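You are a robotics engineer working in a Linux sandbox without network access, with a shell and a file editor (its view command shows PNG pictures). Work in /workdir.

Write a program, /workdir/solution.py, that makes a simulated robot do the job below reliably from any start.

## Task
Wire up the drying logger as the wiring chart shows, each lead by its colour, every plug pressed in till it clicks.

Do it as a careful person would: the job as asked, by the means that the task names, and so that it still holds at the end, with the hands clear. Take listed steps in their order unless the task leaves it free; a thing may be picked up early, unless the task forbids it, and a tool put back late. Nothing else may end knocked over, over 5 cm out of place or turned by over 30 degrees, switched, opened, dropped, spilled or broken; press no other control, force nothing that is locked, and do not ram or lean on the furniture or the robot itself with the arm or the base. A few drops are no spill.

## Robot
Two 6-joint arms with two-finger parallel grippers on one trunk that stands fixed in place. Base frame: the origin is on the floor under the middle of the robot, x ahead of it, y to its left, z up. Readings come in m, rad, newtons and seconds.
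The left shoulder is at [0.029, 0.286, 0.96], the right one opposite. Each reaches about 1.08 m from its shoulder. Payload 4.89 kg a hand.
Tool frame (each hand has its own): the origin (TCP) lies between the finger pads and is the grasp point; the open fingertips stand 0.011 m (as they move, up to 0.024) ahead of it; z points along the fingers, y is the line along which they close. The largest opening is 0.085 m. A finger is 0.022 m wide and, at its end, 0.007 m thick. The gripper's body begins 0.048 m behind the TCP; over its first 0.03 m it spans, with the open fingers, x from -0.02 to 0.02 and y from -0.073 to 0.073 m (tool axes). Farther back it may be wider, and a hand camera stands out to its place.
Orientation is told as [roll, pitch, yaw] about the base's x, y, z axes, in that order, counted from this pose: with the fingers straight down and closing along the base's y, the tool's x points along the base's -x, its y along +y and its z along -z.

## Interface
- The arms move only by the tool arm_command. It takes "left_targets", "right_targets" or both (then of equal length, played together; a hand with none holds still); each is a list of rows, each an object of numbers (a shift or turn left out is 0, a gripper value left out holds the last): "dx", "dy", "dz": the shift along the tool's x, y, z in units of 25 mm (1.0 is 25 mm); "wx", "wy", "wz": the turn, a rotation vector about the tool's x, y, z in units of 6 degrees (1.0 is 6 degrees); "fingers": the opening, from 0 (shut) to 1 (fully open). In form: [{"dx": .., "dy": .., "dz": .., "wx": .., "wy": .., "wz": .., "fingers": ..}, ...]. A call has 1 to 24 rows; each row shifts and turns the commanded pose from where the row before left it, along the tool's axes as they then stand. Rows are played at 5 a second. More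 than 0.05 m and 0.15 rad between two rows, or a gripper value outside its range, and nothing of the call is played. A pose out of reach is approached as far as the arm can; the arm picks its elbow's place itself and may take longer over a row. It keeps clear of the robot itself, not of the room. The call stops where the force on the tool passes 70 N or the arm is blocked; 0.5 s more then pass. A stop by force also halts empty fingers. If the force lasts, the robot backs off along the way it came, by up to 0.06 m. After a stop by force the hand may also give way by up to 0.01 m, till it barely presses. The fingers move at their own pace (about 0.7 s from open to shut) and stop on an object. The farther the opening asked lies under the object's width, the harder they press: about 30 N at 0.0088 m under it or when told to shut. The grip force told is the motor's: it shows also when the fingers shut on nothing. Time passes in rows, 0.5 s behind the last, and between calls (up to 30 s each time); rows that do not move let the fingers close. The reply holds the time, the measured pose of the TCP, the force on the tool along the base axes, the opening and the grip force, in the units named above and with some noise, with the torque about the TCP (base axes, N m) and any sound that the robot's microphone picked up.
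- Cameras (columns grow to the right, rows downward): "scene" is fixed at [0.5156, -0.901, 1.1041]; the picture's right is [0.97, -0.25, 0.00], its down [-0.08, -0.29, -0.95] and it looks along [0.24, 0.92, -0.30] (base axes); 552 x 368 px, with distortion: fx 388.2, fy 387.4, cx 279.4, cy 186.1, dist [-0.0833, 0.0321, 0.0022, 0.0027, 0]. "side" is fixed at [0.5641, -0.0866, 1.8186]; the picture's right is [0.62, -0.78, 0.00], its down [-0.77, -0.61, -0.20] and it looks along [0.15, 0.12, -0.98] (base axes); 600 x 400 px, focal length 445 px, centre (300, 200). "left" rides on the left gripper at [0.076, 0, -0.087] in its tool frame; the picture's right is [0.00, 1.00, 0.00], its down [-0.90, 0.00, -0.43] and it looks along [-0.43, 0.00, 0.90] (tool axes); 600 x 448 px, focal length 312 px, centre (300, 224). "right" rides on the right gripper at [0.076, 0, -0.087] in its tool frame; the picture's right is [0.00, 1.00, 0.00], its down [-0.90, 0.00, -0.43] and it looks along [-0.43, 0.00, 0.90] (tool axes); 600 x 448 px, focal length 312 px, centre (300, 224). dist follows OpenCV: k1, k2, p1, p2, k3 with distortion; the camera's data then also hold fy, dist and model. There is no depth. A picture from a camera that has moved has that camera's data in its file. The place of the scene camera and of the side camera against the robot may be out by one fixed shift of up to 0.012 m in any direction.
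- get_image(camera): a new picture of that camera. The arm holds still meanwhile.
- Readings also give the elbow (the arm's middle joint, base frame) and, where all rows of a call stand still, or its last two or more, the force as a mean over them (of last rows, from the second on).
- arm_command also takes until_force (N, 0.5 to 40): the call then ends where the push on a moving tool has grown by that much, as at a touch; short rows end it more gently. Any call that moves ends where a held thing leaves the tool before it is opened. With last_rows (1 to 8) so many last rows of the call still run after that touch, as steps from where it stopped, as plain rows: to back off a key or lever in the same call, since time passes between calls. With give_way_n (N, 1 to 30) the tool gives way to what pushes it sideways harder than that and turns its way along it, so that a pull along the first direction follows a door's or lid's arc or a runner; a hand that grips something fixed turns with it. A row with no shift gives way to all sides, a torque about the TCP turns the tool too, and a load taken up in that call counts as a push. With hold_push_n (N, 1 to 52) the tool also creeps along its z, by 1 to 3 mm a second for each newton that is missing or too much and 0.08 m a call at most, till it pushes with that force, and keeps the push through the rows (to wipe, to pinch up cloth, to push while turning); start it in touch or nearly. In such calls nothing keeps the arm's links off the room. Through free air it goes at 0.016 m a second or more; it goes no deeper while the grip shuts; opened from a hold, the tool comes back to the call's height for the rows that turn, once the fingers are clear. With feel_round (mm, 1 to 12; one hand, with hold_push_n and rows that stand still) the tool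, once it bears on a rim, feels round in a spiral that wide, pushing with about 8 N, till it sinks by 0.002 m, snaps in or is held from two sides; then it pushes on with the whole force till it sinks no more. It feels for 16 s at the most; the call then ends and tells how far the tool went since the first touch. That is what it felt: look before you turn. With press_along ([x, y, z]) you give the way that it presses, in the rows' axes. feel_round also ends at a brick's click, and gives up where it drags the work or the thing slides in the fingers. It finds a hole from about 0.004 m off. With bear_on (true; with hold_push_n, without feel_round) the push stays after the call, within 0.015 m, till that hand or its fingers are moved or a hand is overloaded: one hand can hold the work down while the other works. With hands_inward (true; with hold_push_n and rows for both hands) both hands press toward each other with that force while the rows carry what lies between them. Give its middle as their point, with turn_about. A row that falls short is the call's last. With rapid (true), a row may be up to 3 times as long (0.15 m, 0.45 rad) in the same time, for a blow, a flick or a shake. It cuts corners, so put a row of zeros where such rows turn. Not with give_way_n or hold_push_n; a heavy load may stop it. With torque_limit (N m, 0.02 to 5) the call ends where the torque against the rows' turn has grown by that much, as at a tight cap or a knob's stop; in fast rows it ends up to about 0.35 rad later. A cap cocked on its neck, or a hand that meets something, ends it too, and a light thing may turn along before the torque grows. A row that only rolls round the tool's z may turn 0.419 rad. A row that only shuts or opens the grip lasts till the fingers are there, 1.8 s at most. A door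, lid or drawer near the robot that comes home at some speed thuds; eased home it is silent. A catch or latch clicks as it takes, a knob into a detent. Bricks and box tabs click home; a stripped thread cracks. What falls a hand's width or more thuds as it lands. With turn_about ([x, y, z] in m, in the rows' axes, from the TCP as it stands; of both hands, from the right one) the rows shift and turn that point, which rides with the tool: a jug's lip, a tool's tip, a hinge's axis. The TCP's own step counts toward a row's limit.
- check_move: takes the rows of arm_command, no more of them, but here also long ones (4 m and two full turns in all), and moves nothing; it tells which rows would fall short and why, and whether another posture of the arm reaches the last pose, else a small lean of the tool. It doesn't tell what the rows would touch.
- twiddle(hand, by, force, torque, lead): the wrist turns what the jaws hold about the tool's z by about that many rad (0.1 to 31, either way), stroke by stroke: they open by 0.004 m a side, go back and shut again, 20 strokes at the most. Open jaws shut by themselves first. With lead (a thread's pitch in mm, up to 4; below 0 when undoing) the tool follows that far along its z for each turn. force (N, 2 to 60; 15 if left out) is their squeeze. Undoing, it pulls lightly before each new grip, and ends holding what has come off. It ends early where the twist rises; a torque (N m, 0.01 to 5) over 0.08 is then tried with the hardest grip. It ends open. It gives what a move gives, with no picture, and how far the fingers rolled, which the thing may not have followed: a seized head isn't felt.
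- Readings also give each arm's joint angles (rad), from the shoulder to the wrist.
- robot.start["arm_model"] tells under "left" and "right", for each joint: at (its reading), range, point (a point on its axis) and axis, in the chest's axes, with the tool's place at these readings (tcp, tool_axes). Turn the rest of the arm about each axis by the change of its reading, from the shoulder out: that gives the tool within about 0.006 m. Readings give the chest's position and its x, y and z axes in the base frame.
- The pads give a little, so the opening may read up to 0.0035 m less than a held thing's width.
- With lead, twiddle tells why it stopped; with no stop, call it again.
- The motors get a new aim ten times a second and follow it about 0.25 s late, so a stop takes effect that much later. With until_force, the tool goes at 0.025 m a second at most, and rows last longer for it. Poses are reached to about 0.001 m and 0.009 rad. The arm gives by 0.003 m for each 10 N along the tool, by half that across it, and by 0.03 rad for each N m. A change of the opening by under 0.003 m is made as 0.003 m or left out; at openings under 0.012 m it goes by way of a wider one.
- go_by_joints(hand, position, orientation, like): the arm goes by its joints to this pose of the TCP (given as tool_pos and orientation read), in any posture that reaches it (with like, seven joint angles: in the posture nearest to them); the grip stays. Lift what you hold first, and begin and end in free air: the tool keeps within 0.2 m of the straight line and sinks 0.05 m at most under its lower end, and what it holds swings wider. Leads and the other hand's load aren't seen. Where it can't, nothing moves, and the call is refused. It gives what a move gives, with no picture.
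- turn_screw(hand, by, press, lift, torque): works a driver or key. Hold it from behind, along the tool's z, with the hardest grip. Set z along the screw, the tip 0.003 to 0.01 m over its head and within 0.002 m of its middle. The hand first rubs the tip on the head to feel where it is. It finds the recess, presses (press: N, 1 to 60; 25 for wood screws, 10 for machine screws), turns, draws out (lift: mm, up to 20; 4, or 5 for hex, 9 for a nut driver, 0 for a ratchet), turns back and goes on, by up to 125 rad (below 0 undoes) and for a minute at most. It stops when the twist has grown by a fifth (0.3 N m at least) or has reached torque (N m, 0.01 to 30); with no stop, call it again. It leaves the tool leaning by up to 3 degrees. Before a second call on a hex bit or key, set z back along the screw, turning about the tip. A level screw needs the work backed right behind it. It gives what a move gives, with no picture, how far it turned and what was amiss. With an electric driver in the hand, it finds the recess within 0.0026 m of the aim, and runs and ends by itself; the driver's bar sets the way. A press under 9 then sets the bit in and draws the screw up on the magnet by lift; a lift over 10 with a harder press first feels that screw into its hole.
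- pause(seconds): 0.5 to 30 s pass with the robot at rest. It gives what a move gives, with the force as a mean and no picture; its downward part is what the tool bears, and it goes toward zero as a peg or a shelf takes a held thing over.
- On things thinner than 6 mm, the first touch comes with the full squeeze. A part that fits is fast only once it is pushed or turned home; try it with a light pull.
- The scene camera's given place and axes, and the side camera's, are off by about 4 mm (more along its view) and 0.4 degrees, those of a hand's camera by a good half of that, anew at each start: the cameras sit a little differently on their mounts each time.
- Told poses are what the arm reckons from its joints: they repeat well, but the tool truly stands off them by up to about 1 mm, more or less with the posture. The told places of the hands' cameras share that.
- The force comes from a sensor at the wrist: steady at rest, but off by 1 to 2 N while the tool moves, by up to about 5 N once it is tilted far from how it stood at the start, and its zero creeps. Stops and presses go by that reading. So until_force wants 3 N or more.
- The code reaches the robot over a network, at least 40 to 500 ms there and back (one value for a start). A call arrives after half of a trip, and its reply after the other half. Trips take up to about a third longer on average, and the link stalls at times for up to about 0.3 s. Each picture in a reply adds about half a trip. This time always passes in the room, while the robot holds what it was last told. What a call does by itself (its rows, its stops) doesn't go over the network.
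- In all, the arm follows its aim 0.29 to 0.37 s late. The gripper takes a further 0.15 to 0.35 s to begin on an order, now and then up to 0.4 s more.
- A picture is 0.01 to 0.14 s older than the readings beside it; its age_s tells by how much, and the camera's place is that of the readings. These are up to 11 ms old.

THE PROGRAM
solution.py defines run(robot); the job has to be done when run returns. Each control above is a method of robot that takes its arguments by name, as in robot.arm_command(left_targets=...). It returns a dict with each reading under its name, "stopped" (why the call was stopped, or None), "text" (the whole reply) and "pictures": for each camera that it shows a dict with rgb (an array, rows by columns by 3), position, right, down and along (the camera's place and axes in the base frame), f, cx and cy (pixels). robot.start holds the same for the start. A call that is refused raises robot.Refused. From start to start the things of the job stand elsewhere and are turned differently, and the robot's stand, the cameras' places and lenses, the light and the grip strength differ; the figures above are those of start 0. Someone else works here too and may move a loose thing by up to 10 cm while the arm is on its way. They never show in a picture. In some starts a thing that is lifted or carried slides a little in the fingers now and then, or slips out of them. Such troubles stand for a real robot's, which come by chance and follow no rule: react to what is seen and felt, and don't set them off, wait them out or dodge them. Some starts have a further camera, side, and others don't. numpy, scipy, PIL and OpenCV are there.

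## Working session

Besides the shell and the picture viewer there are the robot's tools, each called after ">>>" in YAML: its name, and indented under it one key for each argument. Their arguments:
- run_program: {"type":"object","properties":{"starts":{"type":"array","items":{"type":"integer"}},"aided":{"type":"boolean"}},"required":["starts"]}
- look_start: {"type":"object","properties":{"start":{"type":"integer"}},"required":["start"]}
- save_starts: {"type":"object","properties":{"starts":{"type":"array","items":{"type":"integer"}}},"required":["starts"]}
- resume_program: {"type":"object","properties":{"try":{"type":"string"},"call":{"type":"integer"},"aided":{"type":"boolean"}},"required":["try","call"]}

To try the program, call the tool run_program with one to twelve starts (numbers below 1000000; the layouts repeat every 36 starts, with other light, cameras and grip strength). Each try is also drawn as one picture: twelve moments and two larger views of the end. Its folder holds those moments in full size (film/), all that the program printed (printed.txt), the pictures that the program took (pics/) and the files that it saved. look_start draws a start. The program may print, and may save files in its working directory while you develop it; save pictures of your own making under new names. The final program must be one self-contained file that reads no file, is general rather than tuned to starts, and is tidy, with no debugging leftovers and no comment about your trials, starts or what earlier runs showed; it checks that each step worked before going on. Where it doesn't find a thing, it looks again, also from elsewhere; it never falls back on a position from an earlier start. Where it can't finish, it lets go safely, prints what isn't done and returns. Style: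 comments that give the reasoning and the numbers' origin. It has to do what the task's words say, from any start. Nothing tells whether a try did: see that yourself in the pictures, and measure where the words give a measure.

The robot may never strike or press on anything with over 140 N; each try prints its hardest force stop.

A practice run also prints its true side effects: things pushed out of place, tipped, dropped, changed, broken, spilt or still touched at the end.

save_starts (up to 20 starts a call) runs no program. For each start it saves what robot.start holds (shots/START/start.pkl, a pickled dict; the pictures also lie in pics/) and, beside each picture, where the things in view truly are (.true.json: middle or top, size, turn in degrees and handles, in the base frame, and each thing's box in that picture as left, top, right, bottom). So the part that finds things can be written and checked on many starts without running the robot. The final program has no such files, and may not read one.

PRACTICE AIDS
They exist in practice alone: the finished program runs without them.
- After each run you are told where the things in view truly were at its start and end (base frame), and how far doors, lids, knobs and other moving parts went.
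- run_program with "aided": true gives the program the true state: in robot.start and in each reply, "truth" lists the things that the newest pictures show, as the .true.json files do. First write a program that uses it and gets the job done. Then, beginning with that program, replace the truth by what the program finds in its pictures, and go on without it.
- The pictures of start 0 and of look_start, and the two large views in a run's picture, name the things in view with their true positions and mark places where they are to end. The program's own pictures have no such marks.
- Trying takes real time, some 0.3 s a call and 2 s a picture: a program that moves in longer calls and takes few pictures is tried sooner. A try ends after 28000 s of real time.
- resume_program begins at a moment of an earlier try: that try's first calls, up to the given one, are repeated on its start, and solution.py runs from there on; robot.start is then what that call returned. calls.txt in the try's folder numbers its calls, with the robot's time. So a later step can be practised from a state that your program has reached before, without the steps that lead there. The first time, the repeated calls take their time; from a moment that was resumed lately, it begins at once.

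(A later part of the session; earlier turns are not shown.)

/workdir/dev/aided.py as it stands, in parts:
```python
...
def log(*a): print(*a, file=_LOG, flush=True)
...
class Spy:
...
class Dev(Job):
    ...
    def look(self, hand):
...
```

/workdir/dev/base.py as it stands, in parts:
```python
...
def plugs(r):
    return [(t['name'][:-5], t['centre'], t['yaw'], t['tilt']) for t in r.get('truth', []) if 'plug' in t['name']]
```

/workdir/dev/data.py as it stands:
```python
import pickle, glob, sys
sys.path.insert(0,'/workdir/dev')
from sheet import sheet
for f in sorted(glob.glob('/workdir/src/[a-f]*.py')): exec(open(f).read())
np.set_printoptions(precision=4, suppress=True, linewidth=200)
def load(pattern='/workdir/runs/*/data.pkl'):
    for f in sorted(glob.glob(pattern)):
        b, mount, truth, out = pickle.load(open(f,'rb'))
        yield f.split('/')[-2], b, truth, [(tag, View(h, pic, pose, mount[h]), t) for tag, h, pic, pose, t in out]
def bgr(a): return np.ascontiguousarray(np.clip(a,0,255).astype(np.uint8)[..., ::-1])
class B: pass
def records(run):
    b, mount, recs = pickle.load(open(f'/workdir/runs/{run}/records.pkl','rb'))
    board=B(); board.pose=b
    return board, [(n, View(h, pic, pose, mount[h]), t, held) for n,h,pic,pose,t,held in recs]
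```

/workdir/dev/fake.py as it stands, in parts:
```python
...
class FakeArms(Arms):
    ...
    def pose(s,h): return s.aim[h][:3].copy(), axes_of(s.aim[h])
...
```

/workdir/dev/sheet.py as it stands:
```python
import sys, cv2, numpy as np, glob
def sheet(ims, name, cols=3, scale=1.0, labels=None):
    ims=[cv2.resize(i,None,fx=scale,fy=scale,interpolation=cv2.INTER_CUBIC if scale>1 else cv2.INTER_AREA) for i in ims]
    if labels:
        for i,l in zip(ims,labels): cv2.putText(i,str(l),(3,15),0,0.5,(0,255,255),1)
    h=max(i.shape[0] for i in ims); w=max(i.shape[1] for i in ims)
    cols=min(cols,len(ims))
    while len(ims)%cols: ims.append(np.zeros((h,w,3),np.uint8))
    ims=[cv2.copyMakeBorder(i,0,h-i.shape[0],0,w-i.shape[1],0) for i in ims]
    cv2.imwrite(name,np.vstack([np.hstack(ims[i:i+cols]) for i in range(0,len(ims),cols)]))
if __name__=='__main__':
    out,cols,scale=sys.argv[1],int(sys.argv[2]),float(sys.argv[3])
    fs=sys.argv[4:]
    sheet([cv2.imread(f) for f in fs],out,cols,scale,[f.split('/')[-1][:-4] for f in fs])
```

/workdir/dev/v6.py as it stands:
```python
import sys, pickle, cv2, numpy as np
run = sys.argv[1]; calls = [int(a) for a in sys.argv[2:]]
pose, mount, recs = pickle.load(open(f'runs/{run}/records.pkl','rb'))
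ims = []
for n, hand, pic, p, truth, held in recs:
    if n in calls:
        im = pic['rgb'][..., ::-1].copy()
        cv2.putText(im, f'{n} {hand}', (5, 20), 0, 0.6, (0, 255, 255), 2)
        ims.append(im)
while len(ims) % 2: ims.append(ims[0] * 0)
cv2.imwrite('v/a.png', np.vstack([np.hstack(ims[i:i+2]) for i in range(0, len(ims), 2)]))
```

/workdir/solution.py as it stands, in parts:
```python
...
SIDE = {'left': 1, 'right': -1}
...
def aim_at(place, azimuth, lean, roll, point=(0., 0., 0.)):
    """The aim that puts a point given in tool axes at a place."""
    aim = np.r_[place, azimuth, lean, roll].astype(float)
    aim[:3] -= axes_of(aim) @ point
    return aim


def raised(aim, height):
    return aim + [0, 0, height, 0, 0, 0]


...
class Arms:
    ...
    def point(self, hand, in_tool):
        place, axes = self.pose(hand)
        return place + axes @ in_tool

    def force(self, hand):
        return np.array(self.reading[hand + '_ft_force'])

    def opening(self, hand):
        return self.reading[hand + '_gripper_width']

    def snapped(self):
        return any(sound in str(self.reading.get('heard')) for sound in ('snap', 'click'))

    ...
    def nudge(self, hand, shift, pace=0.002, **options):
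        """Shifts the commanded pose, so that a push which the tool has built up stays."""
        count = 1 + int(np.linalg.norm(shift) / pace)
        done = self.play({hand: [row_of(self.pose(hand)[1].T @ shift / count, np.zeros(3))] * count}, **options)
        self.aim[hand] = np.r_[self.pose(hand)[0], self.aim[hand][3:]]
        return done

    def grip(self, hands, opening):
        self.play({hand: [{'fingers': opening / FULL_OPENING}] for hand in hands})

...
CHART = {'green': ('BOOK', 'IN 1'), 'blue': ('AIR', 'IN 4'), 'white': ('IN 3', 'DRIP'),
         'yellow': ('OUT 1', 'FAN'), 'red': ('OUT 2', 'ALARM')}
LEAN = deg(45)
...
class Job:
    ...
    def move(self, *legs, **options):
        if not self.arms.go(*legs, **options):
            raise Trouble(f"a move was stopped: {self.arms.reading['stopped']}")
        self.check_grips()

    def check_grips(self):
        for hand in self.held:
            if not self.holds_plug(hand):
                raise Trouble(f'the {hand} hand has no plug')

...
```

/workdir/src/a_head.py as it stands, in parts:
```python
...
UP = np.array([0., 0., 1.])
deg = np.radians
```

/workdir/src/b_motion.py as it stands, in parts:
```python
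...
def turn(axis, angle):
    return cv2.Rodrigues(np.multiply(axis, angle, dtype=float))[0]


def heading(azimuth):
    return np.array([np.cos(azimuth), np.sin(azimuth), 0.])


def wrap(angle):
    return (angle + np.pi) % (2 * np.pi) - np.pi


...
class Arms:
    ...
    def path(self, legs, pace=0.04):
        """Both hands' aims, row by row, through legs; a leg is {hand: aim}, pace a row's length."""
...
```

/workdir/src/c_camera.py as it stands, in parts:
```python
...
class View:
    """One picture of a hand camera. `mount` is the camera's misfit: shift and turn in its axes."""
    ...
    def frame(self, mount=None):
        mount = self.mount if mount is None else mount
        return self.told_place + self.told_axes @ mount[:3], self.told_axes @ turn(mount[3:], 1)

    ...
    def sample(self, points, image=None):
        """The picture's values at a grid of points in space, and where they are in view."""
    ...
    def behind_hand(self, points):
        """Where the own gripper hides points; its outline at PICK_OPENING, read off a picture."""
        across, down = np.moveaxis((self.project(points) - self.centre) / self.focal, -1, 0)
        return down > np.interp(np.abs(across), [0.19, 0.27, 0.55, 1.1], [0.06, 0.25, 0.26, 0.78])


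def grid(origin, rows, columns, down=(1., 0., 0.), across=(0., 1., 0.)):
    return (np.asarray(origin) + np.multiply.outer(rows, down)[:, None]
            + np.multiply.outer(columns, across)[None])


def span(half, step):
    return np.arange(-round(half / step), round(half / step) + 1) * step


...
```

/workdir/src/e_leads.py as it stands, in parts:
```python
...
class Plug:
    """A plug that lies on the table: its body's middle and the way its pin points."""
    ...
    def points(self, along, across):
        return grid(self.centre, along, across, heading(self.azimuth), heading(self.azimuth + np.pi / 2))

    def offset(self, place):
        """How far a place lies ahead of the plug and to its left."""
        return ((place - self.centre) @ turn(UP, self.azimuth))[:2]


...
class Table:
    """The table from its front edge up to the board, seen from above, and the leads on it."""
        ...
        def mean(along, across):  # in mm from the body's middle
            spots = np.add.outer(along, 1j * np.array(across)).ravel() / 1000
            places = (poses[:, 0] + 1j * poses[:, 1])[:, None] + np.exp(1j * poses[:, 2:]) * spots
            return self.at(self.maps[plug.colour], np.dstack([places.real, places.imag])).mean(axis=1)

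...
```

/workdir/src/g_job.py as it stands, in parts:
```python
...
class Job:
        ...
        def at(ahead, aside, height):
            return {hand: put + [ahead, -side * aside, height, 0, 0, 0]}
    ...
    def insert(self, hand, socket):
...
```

>>> resume_program:
  try: "012_start55"
  call: 40
  aided: true

```text
start 55: the program ran to its end; ended at 228 s after 124 calls; force stops 0; side effects: dl green lead a is still touched; dl green lead b is still touched; picture: runs/013_start55/film.png
truly, at the start (base frame, m): green lead middle [0.697, 0.145, 0.744]; green plug middle [0.813, 0.162, 0.746], turned -94.0 degrees; green plug middle [0.809, 0.107, 0.747], turned -94.0 degrees; blue lead middle [0.629, 0.345, 0.742]; blue plug middle [0.747, 0.339, 0.746], turned -107.0 degrees; blue plug middle [0.73, 0.286, 0.746], turned -107.0 degrees; white lead middle [0.711, 0.098, 0.743]; white plug middle [0.821, 0.051, 0.746], turned -127.0 degrees; white plug middle [0.783, 0.008, 0.746], turned -124.0 degrees; yellow lead middle [0.683, -0.267, 0.744]; yellow plug middle [0.796, -0.304, 0.746], turned -120.0 degrees; yellow plug middle [0.767, -0.35, 0.746], turned -121.0 degrees; red lead middle [0.646, -0.158, 0.743]; red plug middle [0.735, -0.079, 0.746], turned -61.0 degrees; red plug middle [0.759, -0.13, 0.746], turned -61.0 degrees
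truly, at the end (base frame, m): green lead middle [0.853, 0.22, 0.822]; green plug middle [0.881, 0.331, 0.814], turned 85.0 degrees; green plug middle [0.884, 0.116, 0.832], turned 104.0 degrees; blue lead middle [0.629, 0.345, 0.742]; blue plug middle [0.747, 0.339, 0.746], turned -107.0 degrees; blue plug middle [0.73, 0.286, 0.746], turned -107.0 degrees; white lead middle [0.718, 0.098, 0.743]; white plug middle [0.821, 0.051, 0.747], turned -128.0 degrees; white plug middle [0.793, 0.002, 0.747], turned -129.0 degrees; yellow lead middle [0.683, -0.267, 0.744]; yellow plug middle [0.796, -0.304, 0.746], turned -120.0 degrees; yellow plug middle [0.767, -0.35, 0.746], turned -121.0 degrees; red lead middle [0.646, -0.158, 0.743]; red plug middle [0.735, -0.079, 0.746], turned -61.0 degrees; red plug middle [0.759, -0.13, 0.746], turned -61.0 degrees; wiring chart middle [1.173, -0.074, 0.873], turned -90.0 degrees
```

```bash
cd /workdir && sed 's/np.float64//g' runs/013_start55/log.txt | cut -c1-250; python - <<'EOF'
import pickle
b,m,recs=pickle.load(open('runs/013_start55/records.pkl','rb'))
print([(r[0],r[1]) for r in recs])
EOF
python dev/v6.py 013_start55 2 3 5 6 8 9
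```

```text
-0.1 0.05 0.15 -30 45 [True, True] 0.054235090117008194
   [2] inhand left along -2.4 across 0.5 side -0.4 tilt 2 62.0
   [3] inhand right along -4.0 across 0.7 side 0.7 tilt 1 124.0
-0.1 0.05 0.08 -30 45 [True, True] 0.054235090117008194
   [5] inhand left along -2.6 across 0.7 side -0.0 tilt 2 62.0
   [6] inhand right along -3.1 across 0.7 side 1.2 tilt 1 124.0
-0.1 0.05 0.06 -30 25 [True, True] 0.02390188503030291
   [8] inhand left along -2.1 across -0.3 side 0.1 tilt 22 62.0
   [9] inhand right along -3.1 across 0.6 side 1.2 tilt 21 123.0
-0.1 0.04 0.15 -35 45 [True, True] 0.038413322360337815
   [11] inhand left along -2.6 across 0.8 side 0.1 tilt 2 57.0
   [12] inhand right along -3.3 across 0.1 side 0.6 tilt 1 129.0
tilt 0 [((-3.4), (-0.0), None), ((-2.3), (0.1), None), ((0.2), (-2.5), None), ((-0.3), (-7.9), None), ((0.0), (-1.9), None), ((0.9), (-1.1), None), ((3.3), (-0.1), None)]
   [36] inhand left along -0.9 across 0.3 side -0.1 tilt 1 82.0
tilt -7 [((-2.9), (-0.2), None), ((-2.6), (-0.1), None), ((-0.6), (-4.3), None), ((0.6), (-3.8), None), ((0.6), (-4.0), None), ((1.9), (-1.1), None), ((2.9), (-0.7), None)]
   [58] inhand left along -0.8 across 0.5 side 0.5 tilt 11 84.0
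tilt 7 [((-3.3), (-0.1), None), ((-1.6), (0.0), None), ((-1.1), (-0.2), None), ((0.8), (-1.6), None), ((1.4), (-4.9), None), ((1.3), (-5.9), None), ((2.9), (1.3), None)]
   [80] inhand left along 1.4 across 0.9 side 0.2 tilt 5 84.0
tilt -14 [((-3.7), (0.9), None), ((-2.0), (0.8), None), ((-0.4), (0.6), None), ((1.6), (-1.9), None), ((1.1), (-1.8), None), ((2.0), (-1.9), None), ((3.1), (-1.4), None)]
   [102] inhand left along 1.1 across 0.4 side -0.1 tilt 21 85.0
tilt 14 [((-3.6), (1.7), None), ((-2.5), (1.8), None), ((-0.6), (1.8), None), ((0.0), (1.6), None), ((2.9), (0.8), None), ((2.8), (0.9), None), ((3.3), (-2.3), None)]
   [124] inhand left along 1.4 across 0.9 side -0.1 tilt 8 85.0
[(2, 'left'), (3, 'right'), (5, 'left'), (6, 'right'), (8, 'left'), (9, 'right'), (11, 'left'), (12, 'right'), (36, 'left'), (58, 'left'), (80, 'left'), (102, 'left'), (124, 'left')]
```

View /workdir/v/a.png

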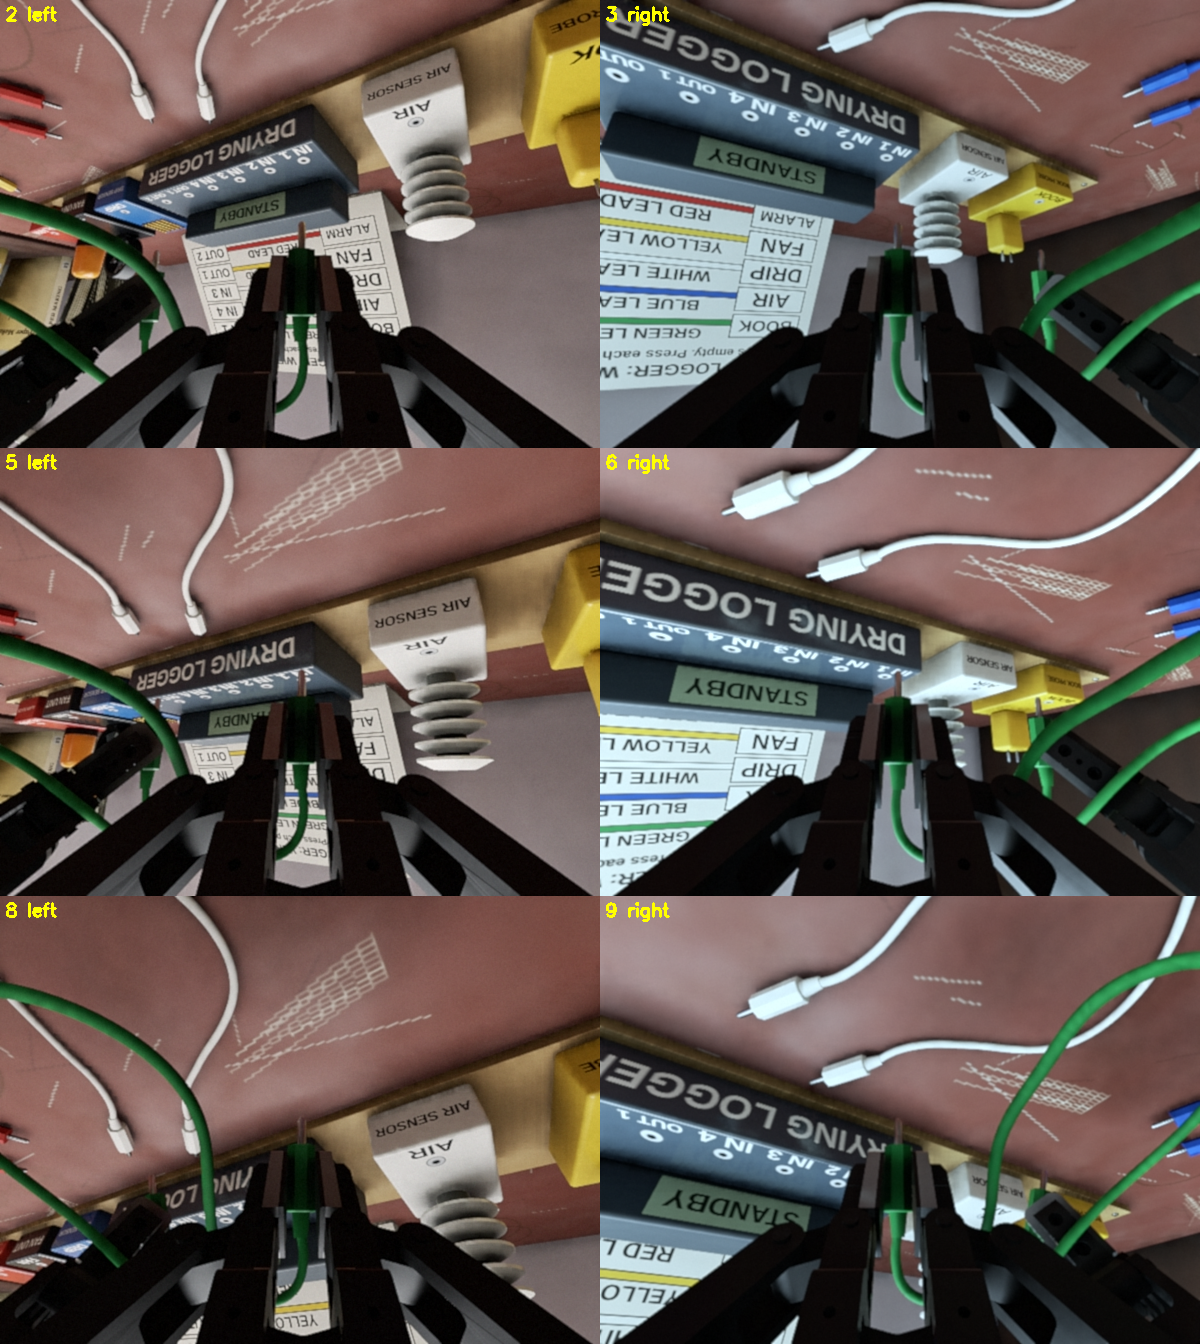

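```bash
cd /workdir && cat > dev/v7.py <<'EOF'
from data import *
ims=[]
for name,b,truth,views in load('/workdir/runs/010_*/data.pkl'):
    if name.split('start')[1] not in sys.argv[1:]: continue
    pts=grid([0.88,0.56,b[2]+0.003],-np.arange(0,0.3,0.001),-np.arange(0,1.14,0.001))
    out=np.zeros(pts.shape); near=np.full(pts.shape[:2],9.)
    for tag,v,t in views[:4]:
        rgb,seen=v.sample(pts); d=np.linalg.norm(pts-v.frame()[0],axis=-1); seen&=~v.behind_hand(pts)&(d<near)
        out[seen]=rgb[seen]; near[seen]=d[seen]
    im=bgr(out); cv2.putText(im,name,(3,15),0,0.5,(0,255,255),1); ims.append(im)
sheet(ims,'v/a.png',1,1)
EOF
cd dev && python v7.py 54 55 71 38 62 2>&1 | tail -3; ls ../v | head -30
```

```text
a.png
b.png
left0.png
left1.png
left2.png
left3.png
right0.png
right1.png
right2.png
right3.png
scene0.png
scene1.png
scene2.png
scene3.png
side0.png
side1.png
side2.png
side3.png
```

```bash
cd /workdir && ls dev/v 2>/dev/null; python dev/v7.py 54 55 71 38 62 2>&1 | tail -3
```

```text
(no output)
```

View /workdir/v/a.png

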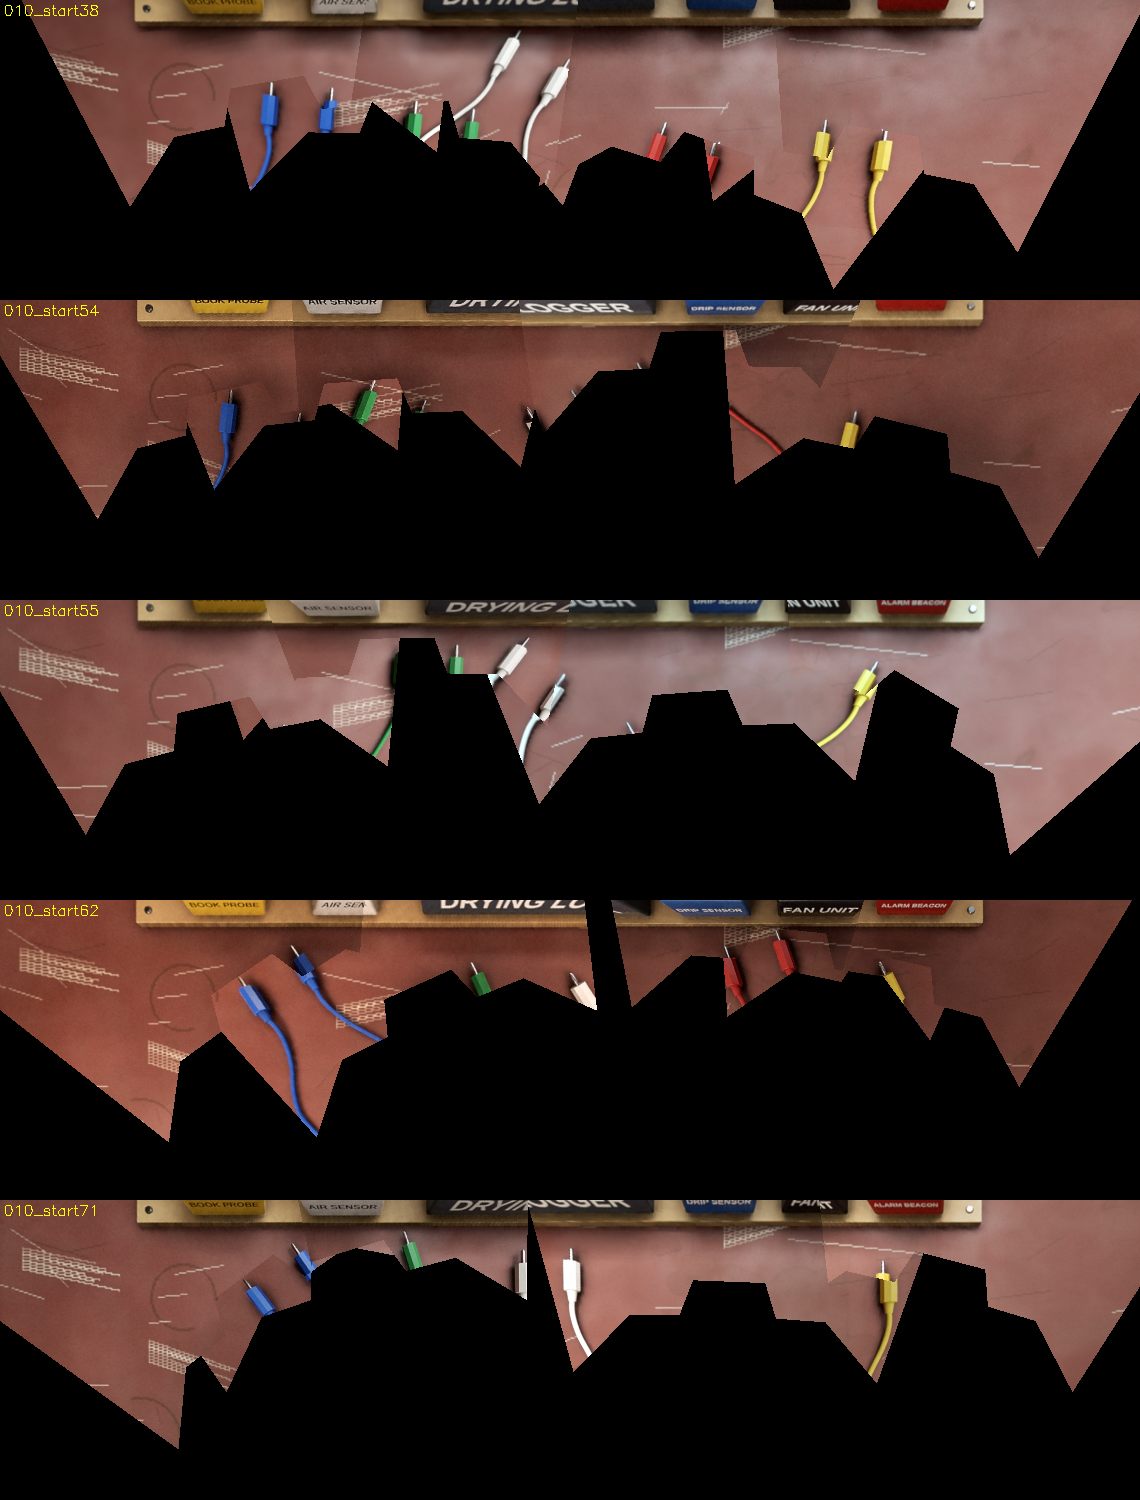

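```bash
cd /workdir && python - <<'EOF'
import sys; sys.path.insert(0,'dev')
from data import *
for name,b,truth,views in load('/workdir/runs/010_start55/data.pkl'): print([t for t,_,_ in views])
EOF
sed -i 's/in views\[:4\]:/in [x for x in views if str(x[0]).startswith("o")]:/; s/0.88,0.56/0.86,0.56/; s/0,0.3,0.001/0,0.27,0.001/' dev/v7.py; python dev/v7.py 54 55 71 38 62 2>&1 | tail -3
```

```text
['close', 'close', 'close', 'close', 'close', 'close', 'over', 'over']
```

View /workdir/v/a.png

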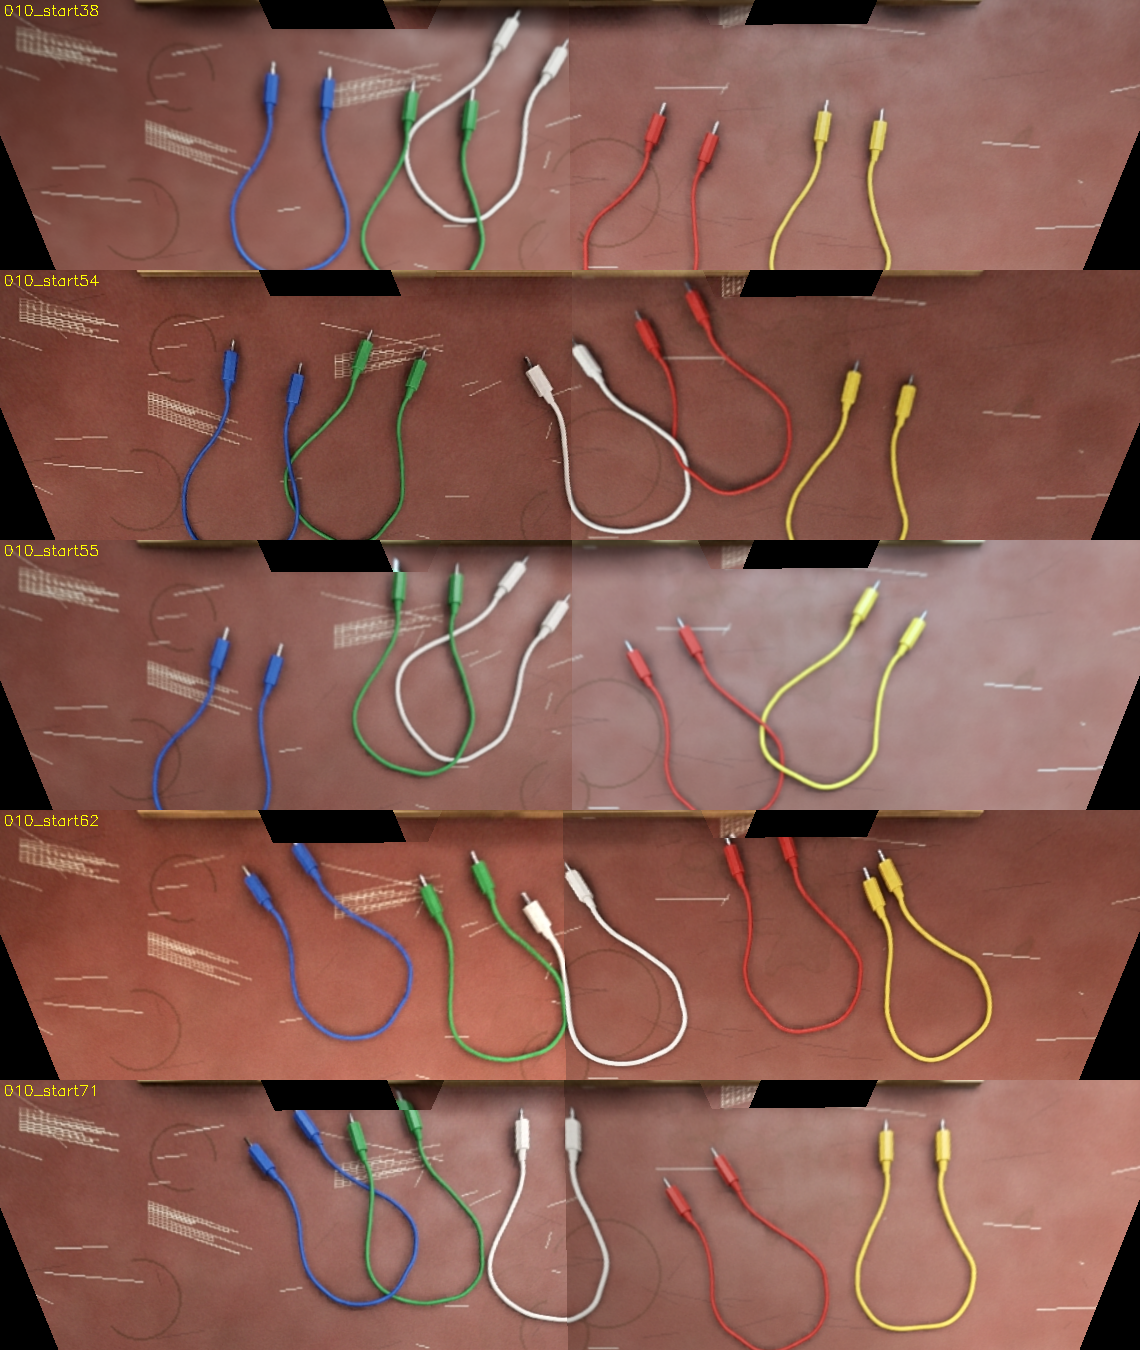

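```bash
cd /workdir && cat dev/collect.py dev/t_plugs.py dev/t_top.py && cat > dev/t_bias.py <<'EOF'
from data import *
def as_plug(t): return Plug(t['name'][:-5], np.array(t['centre']) - 0.002 * heading(deg(t['yaw'] + 90)), wrap(deg(t['yaw'] + 90)))
cases=[]
for name,b,truth,views in load('/workdir/runs/010_*/data.pkl'):
    board=B(); board.pose=b
    for tag,v,t in views:
        if tag=='close':
            ps=[as_plug(x) for x in truth if 'plug' in x['name']]
            aimpt=v.pose[0]+0.07*heading(np.arctan2(v.pose[1][1,2],v.pose[1][0,2]))
            p=min(ps,key=lambda p:np.linalg.norm((p.centre-aimpt)[:2]))
            cases.append((name,board,v,p))
pickle.dump([(n,b.pose,v.hand,dict(rgb=v.rgb.astype(np.uint8),position=v.told_place,right=v.told_axes[:,0],down=v.told_axes[:,1],along=v.told_axes[:,2],f=v.focal,cx=v.centre[0]+.5,cy=v.centre[1]+.5),v.pose,v.mount,(p.colour,p.centre,p.azimuth)) for n,b,v,p in cases],open('/tmp/cases.pkl','wb'))
ims=[]
for name,board,v,p in cases:
    q=Plug(p.colour,np.r_[p.centre[:2],board.pose[2]+0.0056],p.azimuth)
    rgb,_=v.sample(q.points(-np.arange(-0.035,0.035,0.0004),-np.arange(-0.016,0.016,0.0004)))
    im=bgr(rgb)
    for a in (-0.014,0.014,0.028):
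        r=int((0.035-a)/0.0004); im[r,:8]=255; im[r,-8:]=255
    ims.append(im)
sheet(ims,'v/a.png',15,1)
EOF
python dev/t_bias.py
```

```text
import pickle, traceback
def as_plug(t): return Plug(t['name'][:-5], np.array(t['centre']) - 0.002 * heading(deg(t['yaw'] + 90)), wrap(deg(t['yaw'] + 90)))
def run(robot):
    global log
    log = lambda *a: None
    j = Job(robot); out = []
    def snap(h, tag):
        j.look(h); out.append((tag, h, j.reply['pictures'][h], j.arms.pose(h), j.reply['truth']))
    j.survey()
    b = j.board.pose
    truth = robot.get_image(camera='scene')['truth']
    plugs = sorted([as_plug(t) for t in truth if 'plug' in t['name']], key=lambda p: -p.centre[1])
    for k in (0, 2, 3):
        goals = {}
        for h, p in (('left', plugs[k]), ('right', plugs[9 - k])):
            for d in sorted(range(-60, 61, 5), key=abs):
                aim = j.slant_grip(h, Plug(p.colour, p.centre, p.azimuth + deg(d)), 0)
                if aim is not None: goals[h] = raised(aim, 0.05); break
        if len(goals) == 2 and Posture('left', goals['left']).gap(Posture('right', goals['right'])) > 0.05:
            j.travel(goals)
            for h in SIDE: snap(h, 'close')
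    j.travel({h: np.array([b[0] - 0.175, b[1] - 0.03 + 0.22 * s, b[2] + 0.275, 0, 0, 0]) for h, s in SIDE.items()})
    for h in SIDE: snap(h, 'over')
    pickle.dump((b, j.board.mount, truth, out), open('data.pkl', 'wb'))
from data import *
import time
def tp(truth,c): return [(np.array(t['centre'])-0.002*heading(deg(t['yaw']+90)),deg(t['yaw']+90)) for t in truth if t['name']==c+' plug']
class B: pass
errs=[]
for name,b,truth,vs in load():
    board=B(); board.pose=b
    t0=time.time()
    T=Table([v for tag,v,t in vs if tag=='over'],board)
    line=name[4:]
    for c in COLOURS:
        ps=T.plugs(c); tr=tp(truth,c); line+=' |'+c[0]
        for p in ps[:3]:
            q=min(tr,key=lambda q:np.linalg.norm(q[0]-p.centre)); d=(p.centre-q[0])*1000
            ok=np.linalg.norm(d[:2])<6
            if ok: errs.append((d@heading(q[1]),d@heading(q[1]+np.pi/2),np.degrees(wrap(p.azimuth-q[1]))))
            line+=f' {"" if ok else "x"}{p.score/p.level:.2f}/{p.level:.2f}'
    print(line,f'{time.time()-t0:.1f}s')
errs=np.array(errs); print(len(errs),errs.mean(0),errs.std(0),np.abs(errs).max(0))
from data import *
class B: pass
def tp(truth,c): return [(np.array(t['centre'])-0.002*heading(deg(t['yaw']+90)),deg(t['yaw']+90)) for t in truth if t['name']==c+' plug']
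PAL={'blue':(60,90,255),'green':(0,200,0),'white':(255,255,255),'red':(255,0,0),'yellow':(255,255,0)}
def paint(T):
    im=np.zeros(T.maps['red'].shape+(3,))
    for c in COLOURS: im[T.masks[c]>0]=PAL[c]
    return bgr(im[::-1,::-1][:,100:1100])
if __name__=='__main__':
  ims=[];labs=[]
  for name,b,truth,vs in load():
    board=B(); board.pose=b
    T=Table([v for tag,v,t in vs if tag=='over'],board,COLOURS)
    line=name[4:]
    for c in COLOURS:
        ps=sorted(T.plugs[c],key=lambda p:-p.centre[1])
        line+=f' | {c[0]} {T.unbroken(c):.2f} '+','.join(str(int(T.crowding(p,(-0.013,0)))) for p in ps)
    print(line); ims.append(paint(T)); labs.append(name)
  sheet(ims,'v/a.png',2,0.9,labs)
```

View /workdir/v/a.png

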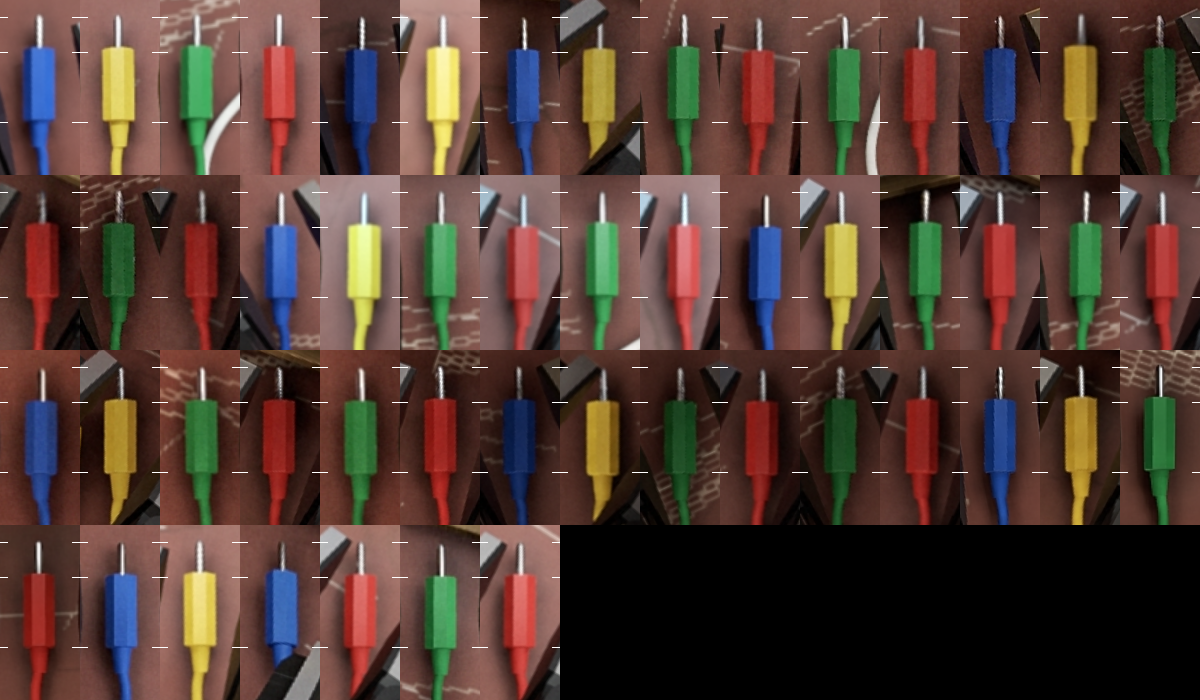

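```bash
cd /workdir && cat > dev/t_bias2.py <<'EOF'
from data import *
import re
def as_plug(t): return Plug(t['name'][:-5], np.array(t['centre']) - 0.002 * heading(deg(t['yaw'] + 90)), wrap(deg(t['yaw'] + 90)))
def cases(runs):
    out=[]
    for run in runs:
        board,recs=records(run)
        sights={int(m[1]):(m[2],float(m[3]),float(m[4]),float(m[5])) for m in re.finditer(r'\[(\d+)\] sight \w+ (\w)\(([-\d.]+),([-\d.]+)\)@([-\d]+)',open(f'/workdir/runs/{run}/log.txt').read())}
        for n,v,t,held in recs:
            if n in sights:
                c,x,y,az=sights[n]
                tt=min([x_ for x_ in t if 'plug' in x_['name']],key=lambda t:np.hypot(t['centre'][0]-x,t['centre'][1]-y))
                a=deg(tt['yaw']+90)
                if abs(wrap(a-deg(az)))>2: a+=np.pi
                p=Plug(tt['name'][:-5],np.array(tt['centre'])-0.002*heading(a),wrap(a)); p.tilt=tt['tilt']
                out.append((f'{run}:{n}',board,v,p))
    return out
if __name__=='__main__':
  ims=[]
  for name,board,v,p in cases(sys.argv[1:]):
    q=Plug(p.colour,np.r_[p.centre[:2],board.pose[2]+0.0056],p.azimuth)
    rgb,_=v.sample(q.points(-np.arange(-0.035,0.045,0.0004),-np.arange(-0.016,0.016,0.0004)))
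    im=bgr(rgb)
    for a in (-0.014,0.014,0.028):
        r=int((0.035-a)/0.0004); im[r,:8]=255; im[r,-8:]=255
    cv2.putText(im,f'{name.split(":")[1]} {p.tilt}',(0,12),0,0.4,(0,255,255),1)
    ims.append(im)
  sheet(ims,'v/a.png',15,1)
EOF
python dev/t_bias2.py 012_start55
```

```text
(no output)
```

View /workdir/v/a.png

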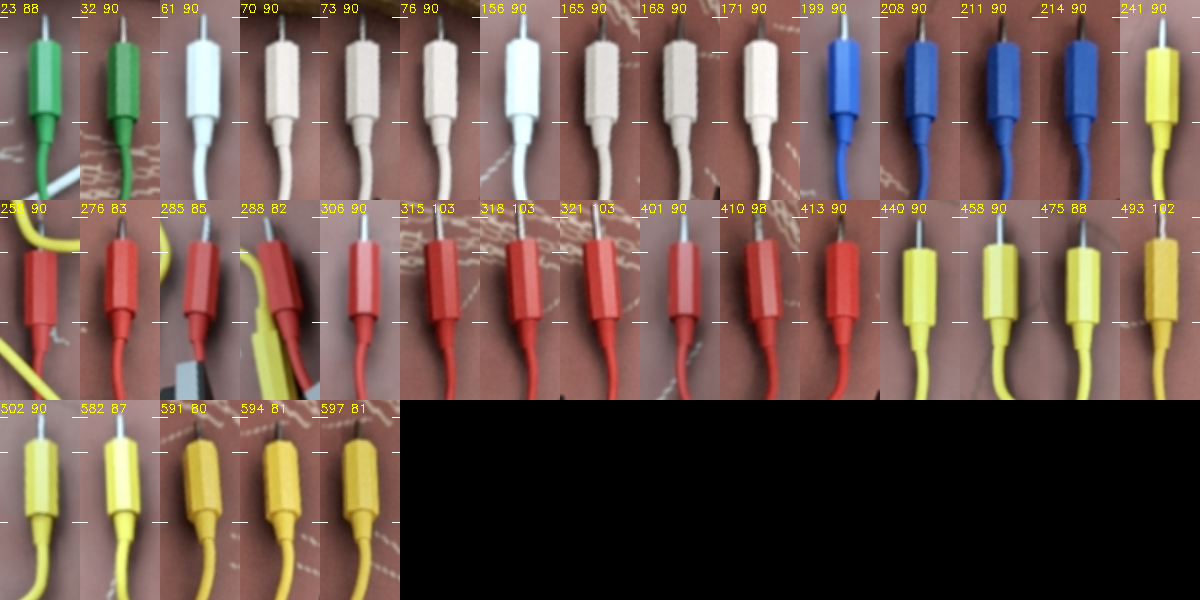

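```bash
cd /workdir && cat > dev/t_bias3.py <<'EOF'
from data import *
import t_bias2
import builtins
cs=[]
for n,pose,hand,pic,tp,mount,(c,centre,az) in pickle.load(open('/tmp/cases.pkl','rb')):
    b=B(); b.pose=pose; p=Plug(c,centre,az); p.tilt=90
    cs.append((n,b,View(hand,pic,tp,mount),p))
print('table z', sorted({round(b.pose[2],4) for _,b,_,_ in cs}))
cs+=t_bias2.cases(sys.argv[1:])
AXIS_HEIGHT=0.0075
def centre_on(T,plug):
    for _ in range(2):
        for axis,(along,across) in enumerate([(span(0.022,0.0005),np.array([-0.0052,-0.0046,0.0046,0.0052])),(span(0.009,0.001),span(0.0095,0.0005))]):
            pts=plug.points(along,across)
            w=np.clip((T.at(T.maps[plug.colour],pts)/plug.level-0.25)/0.3,0,1)
            way=heading(plug.azimuth+axis*np.pi/2)
            plug.centre+=way*np.average((pts-plug.centre)@way,weights=w+1e-9)
rows=[]
for n,b,v,p in cs:
    if abs(p.tilt-90)>2: continue
    T=Table([v],b,[p.colour])
    if not T.plugs[p.colour]: print('none',n); continue
    q=min(T.plugs[p.colour],key=lambda q:np.linalg.norm(q.centre-p.centre))
    e0=p.offset(q.centre)*1000
    centre_on(T,q)
    ray=q.centre-v.frame()[0]; slope=(ray@turn(UP,p.azimuth))[:2]/-ray[2]
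    rows.append(np.r_[slope,e0,p.offset(q.centre)*1000,np.degrees(wrap(q.azimuth-p.azimuth)),p.colour=='white'])
R=np.array(rows)
for name,m in (('steep',R[:,0]<0.3),('oblique',R[:,0]>=0.3),('white',R[:,-1]>0)):
    print(name,m.sum(),'\n mean',R[m].mean(0).round(2),'\n std ',R[m].std(0).round(2),'\n max ',np.abs(R[m]).max(0).round(2))
EOF
python dev/t_bias3.py 012_start55
```

```text
table z [np.float64(0.7387), np.float64(0.739), np.float64(0.7392), np.float64(0.7395), np.float64(0.7397), np.float64(0.7398), np.float64(0.7399)]
none 010_start38
none 010_start38
none 010_start38
none 010_start38
none 010_start39
none 010_start39
none 010_start46
none 010_start46
none 010_start46
none 010_start46
none 010_start46
none 010_start46
none 010_start54
none 010_start54
none 010_start54
none 010_start54
none 010_start55
none 010_start55
none 010_start55
none 010_start55
none 010_start55
none 010_start60
none 010_start60
none 010_start60
none 010_start60
none 010_start62
none 010_start62
none 010_start62
none 010_start62
none 010_start62
none 010_start66
none 010_start66
none 010_start66
none 010_start66
none 010_start70
none 010_start70
none 010_start70
none 010_start70
none 010_start71
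none 010_start71
none 010_start71
none 010_start71
steep 14 
 mean [  0.16  -0.08   0.93 -12.65   0.28 -12.6   -0.43   0.  ] 
 std  [ 0.05  0.27  2.   43.87  2.03 43.82  1.45  0.  ] 
 max  [ 0.23  0.37  5.48 58.5   5.33 58.09  3.    0.  ]
oblique 19 
 mean [ 0.46 -0.04  3.46 -1.    2.46 -0.87 -0.47  0.42] 
 std  [0.03 0.08 2.22 0.43 1.04 0.48 2.68 0.49] 
 max  [ 0.49  0.17 11.32  1.71  6.    1.89 11.    1.  ]
white 8 
 mean [ 0.46 -0.06  3.63 -0.89  2.59 -0.71  0.25  1.  ] 
 std  [0.02 0.06 1.06 0.32 0.59 0.38 1.2  0.  ] 
 max  [0.48 0.14 6.22 1.31 3.39 1.15 2.   1.  ]
```

```bash
cd /workdir && cat > dev/x2.py <<'EOF'

PIN = np.array([np.sin(LEAN), 0, np.cos(LEAN)])
class Exp(Dev):
    tilt = 0
    def over(self, hand, place):
        return aim_at(place, deg(-10) * SIDE[hand], LEAN + deg(self.tilt), 0, self.held[hand])
    def depth(self, hand, socket):
        return (socket - self.arms.point(hand, self.held[hand]))[2]
    def push(self, hand, socket, limit, force, pace=0.001):
        self.arms.nudge(hand, (self.depth(hand, socket) - limit) * UP, pace=pace, until_force=force)
        self.check_grips()
        log('    push', force, np.round((self.arms.point(hand, self.held[hand]) - socket) * 1000, 1), self.arms.force(hand), self.arms.reading.get('heard'), self.arms.reading['clock'])
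        return self.depth(hand, socket)
    def peck(self, hand, socket, offset):
        rise = max(self.depth(hand, socket) + 0.003, 0)
        self.move({hand: raised(self.arms.aim[hand], rise)}, {hand: self.over(hand, socket + offset + 0.003 * UP)}, pace=0.004)
        return self.push(hand, socket, 0.011, 5)
    def enter(self, hand, socket):
        arms = self.arms
        frame = turn(UP, arms.aim[hand][3])
        self.move({hand: self.over(hand, socket + frame @ [0, 0.004, 0.012])}, pace=0.02)
        self.held[hand] = self.held[hand] - self.push(hand, socket, 0.012, 5, 0.0015) * PIN
        for ahead, aside in [(0, 0), (-2, 0), (2, 0), (-4, 0), (4, 0), (0, 2), (0, -2), (-6, 0), (6, 0)]:
            log('  peck', ahead, aside)
            depth = self.peck(hand, socket, frame @ [ahead, aside, 0] / 1000)
            if depth > 0.001:
                way = -1 if ahead > 0 else 1
                for _ in range(14):
                    if depth > 0.0065:
                        return True
                    free = arms.nudge(hand, way * 0.0015 * frame[:, 0], pace=0.001, until_force=5)
                    log('    rock', way, free, arms.force(hand))
                    if not free:
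                        way = -way
                    depth = self.push(hand, socket, 0.011, 7)
                    if depth < 0.0005: break
        return False

def resume_job(robot, aims, held):
    j = Exp(Spy(robot))
    j.board.pose = np.array([0.8851, 0.0192, 0.7388, -0.001])
    j.board.mount['left'][:] = [-0.0011, -0.0004, -0.0025, 0.0057, 0.0009, -0.0008]
    j.board.mount['right'][:] = [-0.0006, -0.0008, -0.0039, -0.002, 0.0013, -0.0034]
    for h in SIDE: j.arms.aim[h] = np.r_[j.arms.pose(h)[0], aims[h]]
    j.held = held
    return j

def run(robot):
    tip = np.array([0.0176, 0, 0.0443])
    j = resume_job(robot, {h: [deg(-10) * s, LEAN, 0] for h, s in SIDE.items()}, {'left': tip.copy(), 'right': tip.copy()})
    a = j.arms
    try:
        sockets = {h: j.board.socket(n) for h, n in zip(SIDE, CHART['green'])}
        sockets['left'] += [-0.0002, 0.0005, 0]; sockets['right'] += [-0.0004, -0.0005, 0]
        j.move({h: j.over(h, s + 0.014 * UP) for h, s in sockets.items()}, pace=0.02)
        for h, tilt in (('left', 13), ('right', -13)):
            j.tilt = tilt
            s = sockets[h] + np.sign(tilt) * 0.003 * heading(a.aim[h][3])
            log(h, tilt, j.enter(h, s)); j.look(h)
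            if h == 'left':
                for f in (22, 40):
                    if not a.snapped(): j.push(h, s, 0.022, f, 0.002)
                j.look(h)
            else:
                j.tilt = 0
                socket = sockets[h]
                a.grip([h], 0.02); j.look(h)
                low = np.array([0.011, 0, 0.024])
                goal = aim_at(socket + 0.040 * UP + 0.001 * heading(a.aim[h][3]), deg(10), LEAN, 0, low)
                j.held.pop(h)
                j.move({h: np.r_[a.aim[h][:2], goal[2], a.aim[h][3:]]}, {h: goal}, pace=0.005); j.look(h)
                a.grip([h], 0.0085); log('width', a.opening(h), a.reading['right_grip_force']); j.look(h)
                a.nudge(h, -0.02 * UP, until_force=40)
                log((a.point(h, low) - socket) * 1000, a.force(h), a.reading.get('heard'), a.opening(h)); j.look(h)
    except Exception:
        log(traceback.format_exc())
    pickle.dump((j.board.pose, j.board.mount, j.records), open('records.pkl', 'wb'))
EOF
cat src/*.py dev/aided.py dev/x2.py > solution.py && python -c "exec(open('solution.py').read())"
```

```text
(no output)
```

>>> resume_program:
  try: "012_start55"
  call: 40
  aided: true

```text
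start 55: the program ran to its end; ended at 190 s after 75 calls; force stops 0; side effects: dl green lead a is still touched; picture: runs/014_start55/film.png
truly, at the start (base frame, m): green lead middle [0.697, 0.145, 0.744]; green plug middle [0.813, 0.162, 0.746], turned -94.0 degrees; green plug middle [0.809, 0.107, 0.747], turned -94.0 degrees; blue lead middle [0.629, 0.345, 0.742]; blue plug middle [0.747, 0.339, 0.746], turned -107.0 degrees; blue plug middle [0.73, 0.286, 0.746], turned -107.0 degrees; white lead middle [0.711, 0.098, 0.743]; white plug middle [0.821, 0.051, 0.746], turned -127.0 degrees; white plug middle [0.783, 0.008, 0.746], turned -124.0 degrees; yellow lead middle [0.683, -0.267, 0.744]; yellow plug middle [0.796, -0.304, 0.746], turned -120.0 degrees; yellow plug middle [0.767, -0.35, 0.746], turned -121.0 degrees; red lead middle [0.646, -0.158, 0.743]; red plug middle [0.735, -0.079, 0.746], turned -61.0 degrees; red plug middle [0.759, -0.13, 0.746], turned -61.0 degrees
truly, at the end (base frame, m): green lead middle [0.857, 0.222, 0.782]; green plug middle [0.885, 0.33, 0.798], turned 84.0 degrees; green plug middle [0.917, 0.093, 0.796], turned 180.0 degrees; blue lead middle [0.629, 0.345, 0.742]; blue plug middle [0.747, 0.339, 0.746], turned -107.0 degrees; blue plug middle [0.73, 0.286, 0.746], turned -107.0 degrees; white lead middle [0.718, 0.098, 0.743]; white plug middle [0.821, 0.051, 0.747], turned -128.0 degrees; white plug middle [0.793, 0.002, 0.747], turned -129.0 degrees; yellow lead middle [0.683, -0.267, 0.744]; yellow plug middle [0.796, -0.304, 0.746], turned -120.0 degrees; yellow plug middle [0.767, -0.35, 0.746], turned -121.0 degrees; red lead middle [0.646, -0.158, 0.743]; red plug middle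 [0.735, -0.079, 0.746], turned -61.0 degrees; red plug middle [0.759, -0.13, 0.746], turned -61.0 degrees; wiring chart middle [1.173, -0.074, 0.873], turned -90.0 degrees
```

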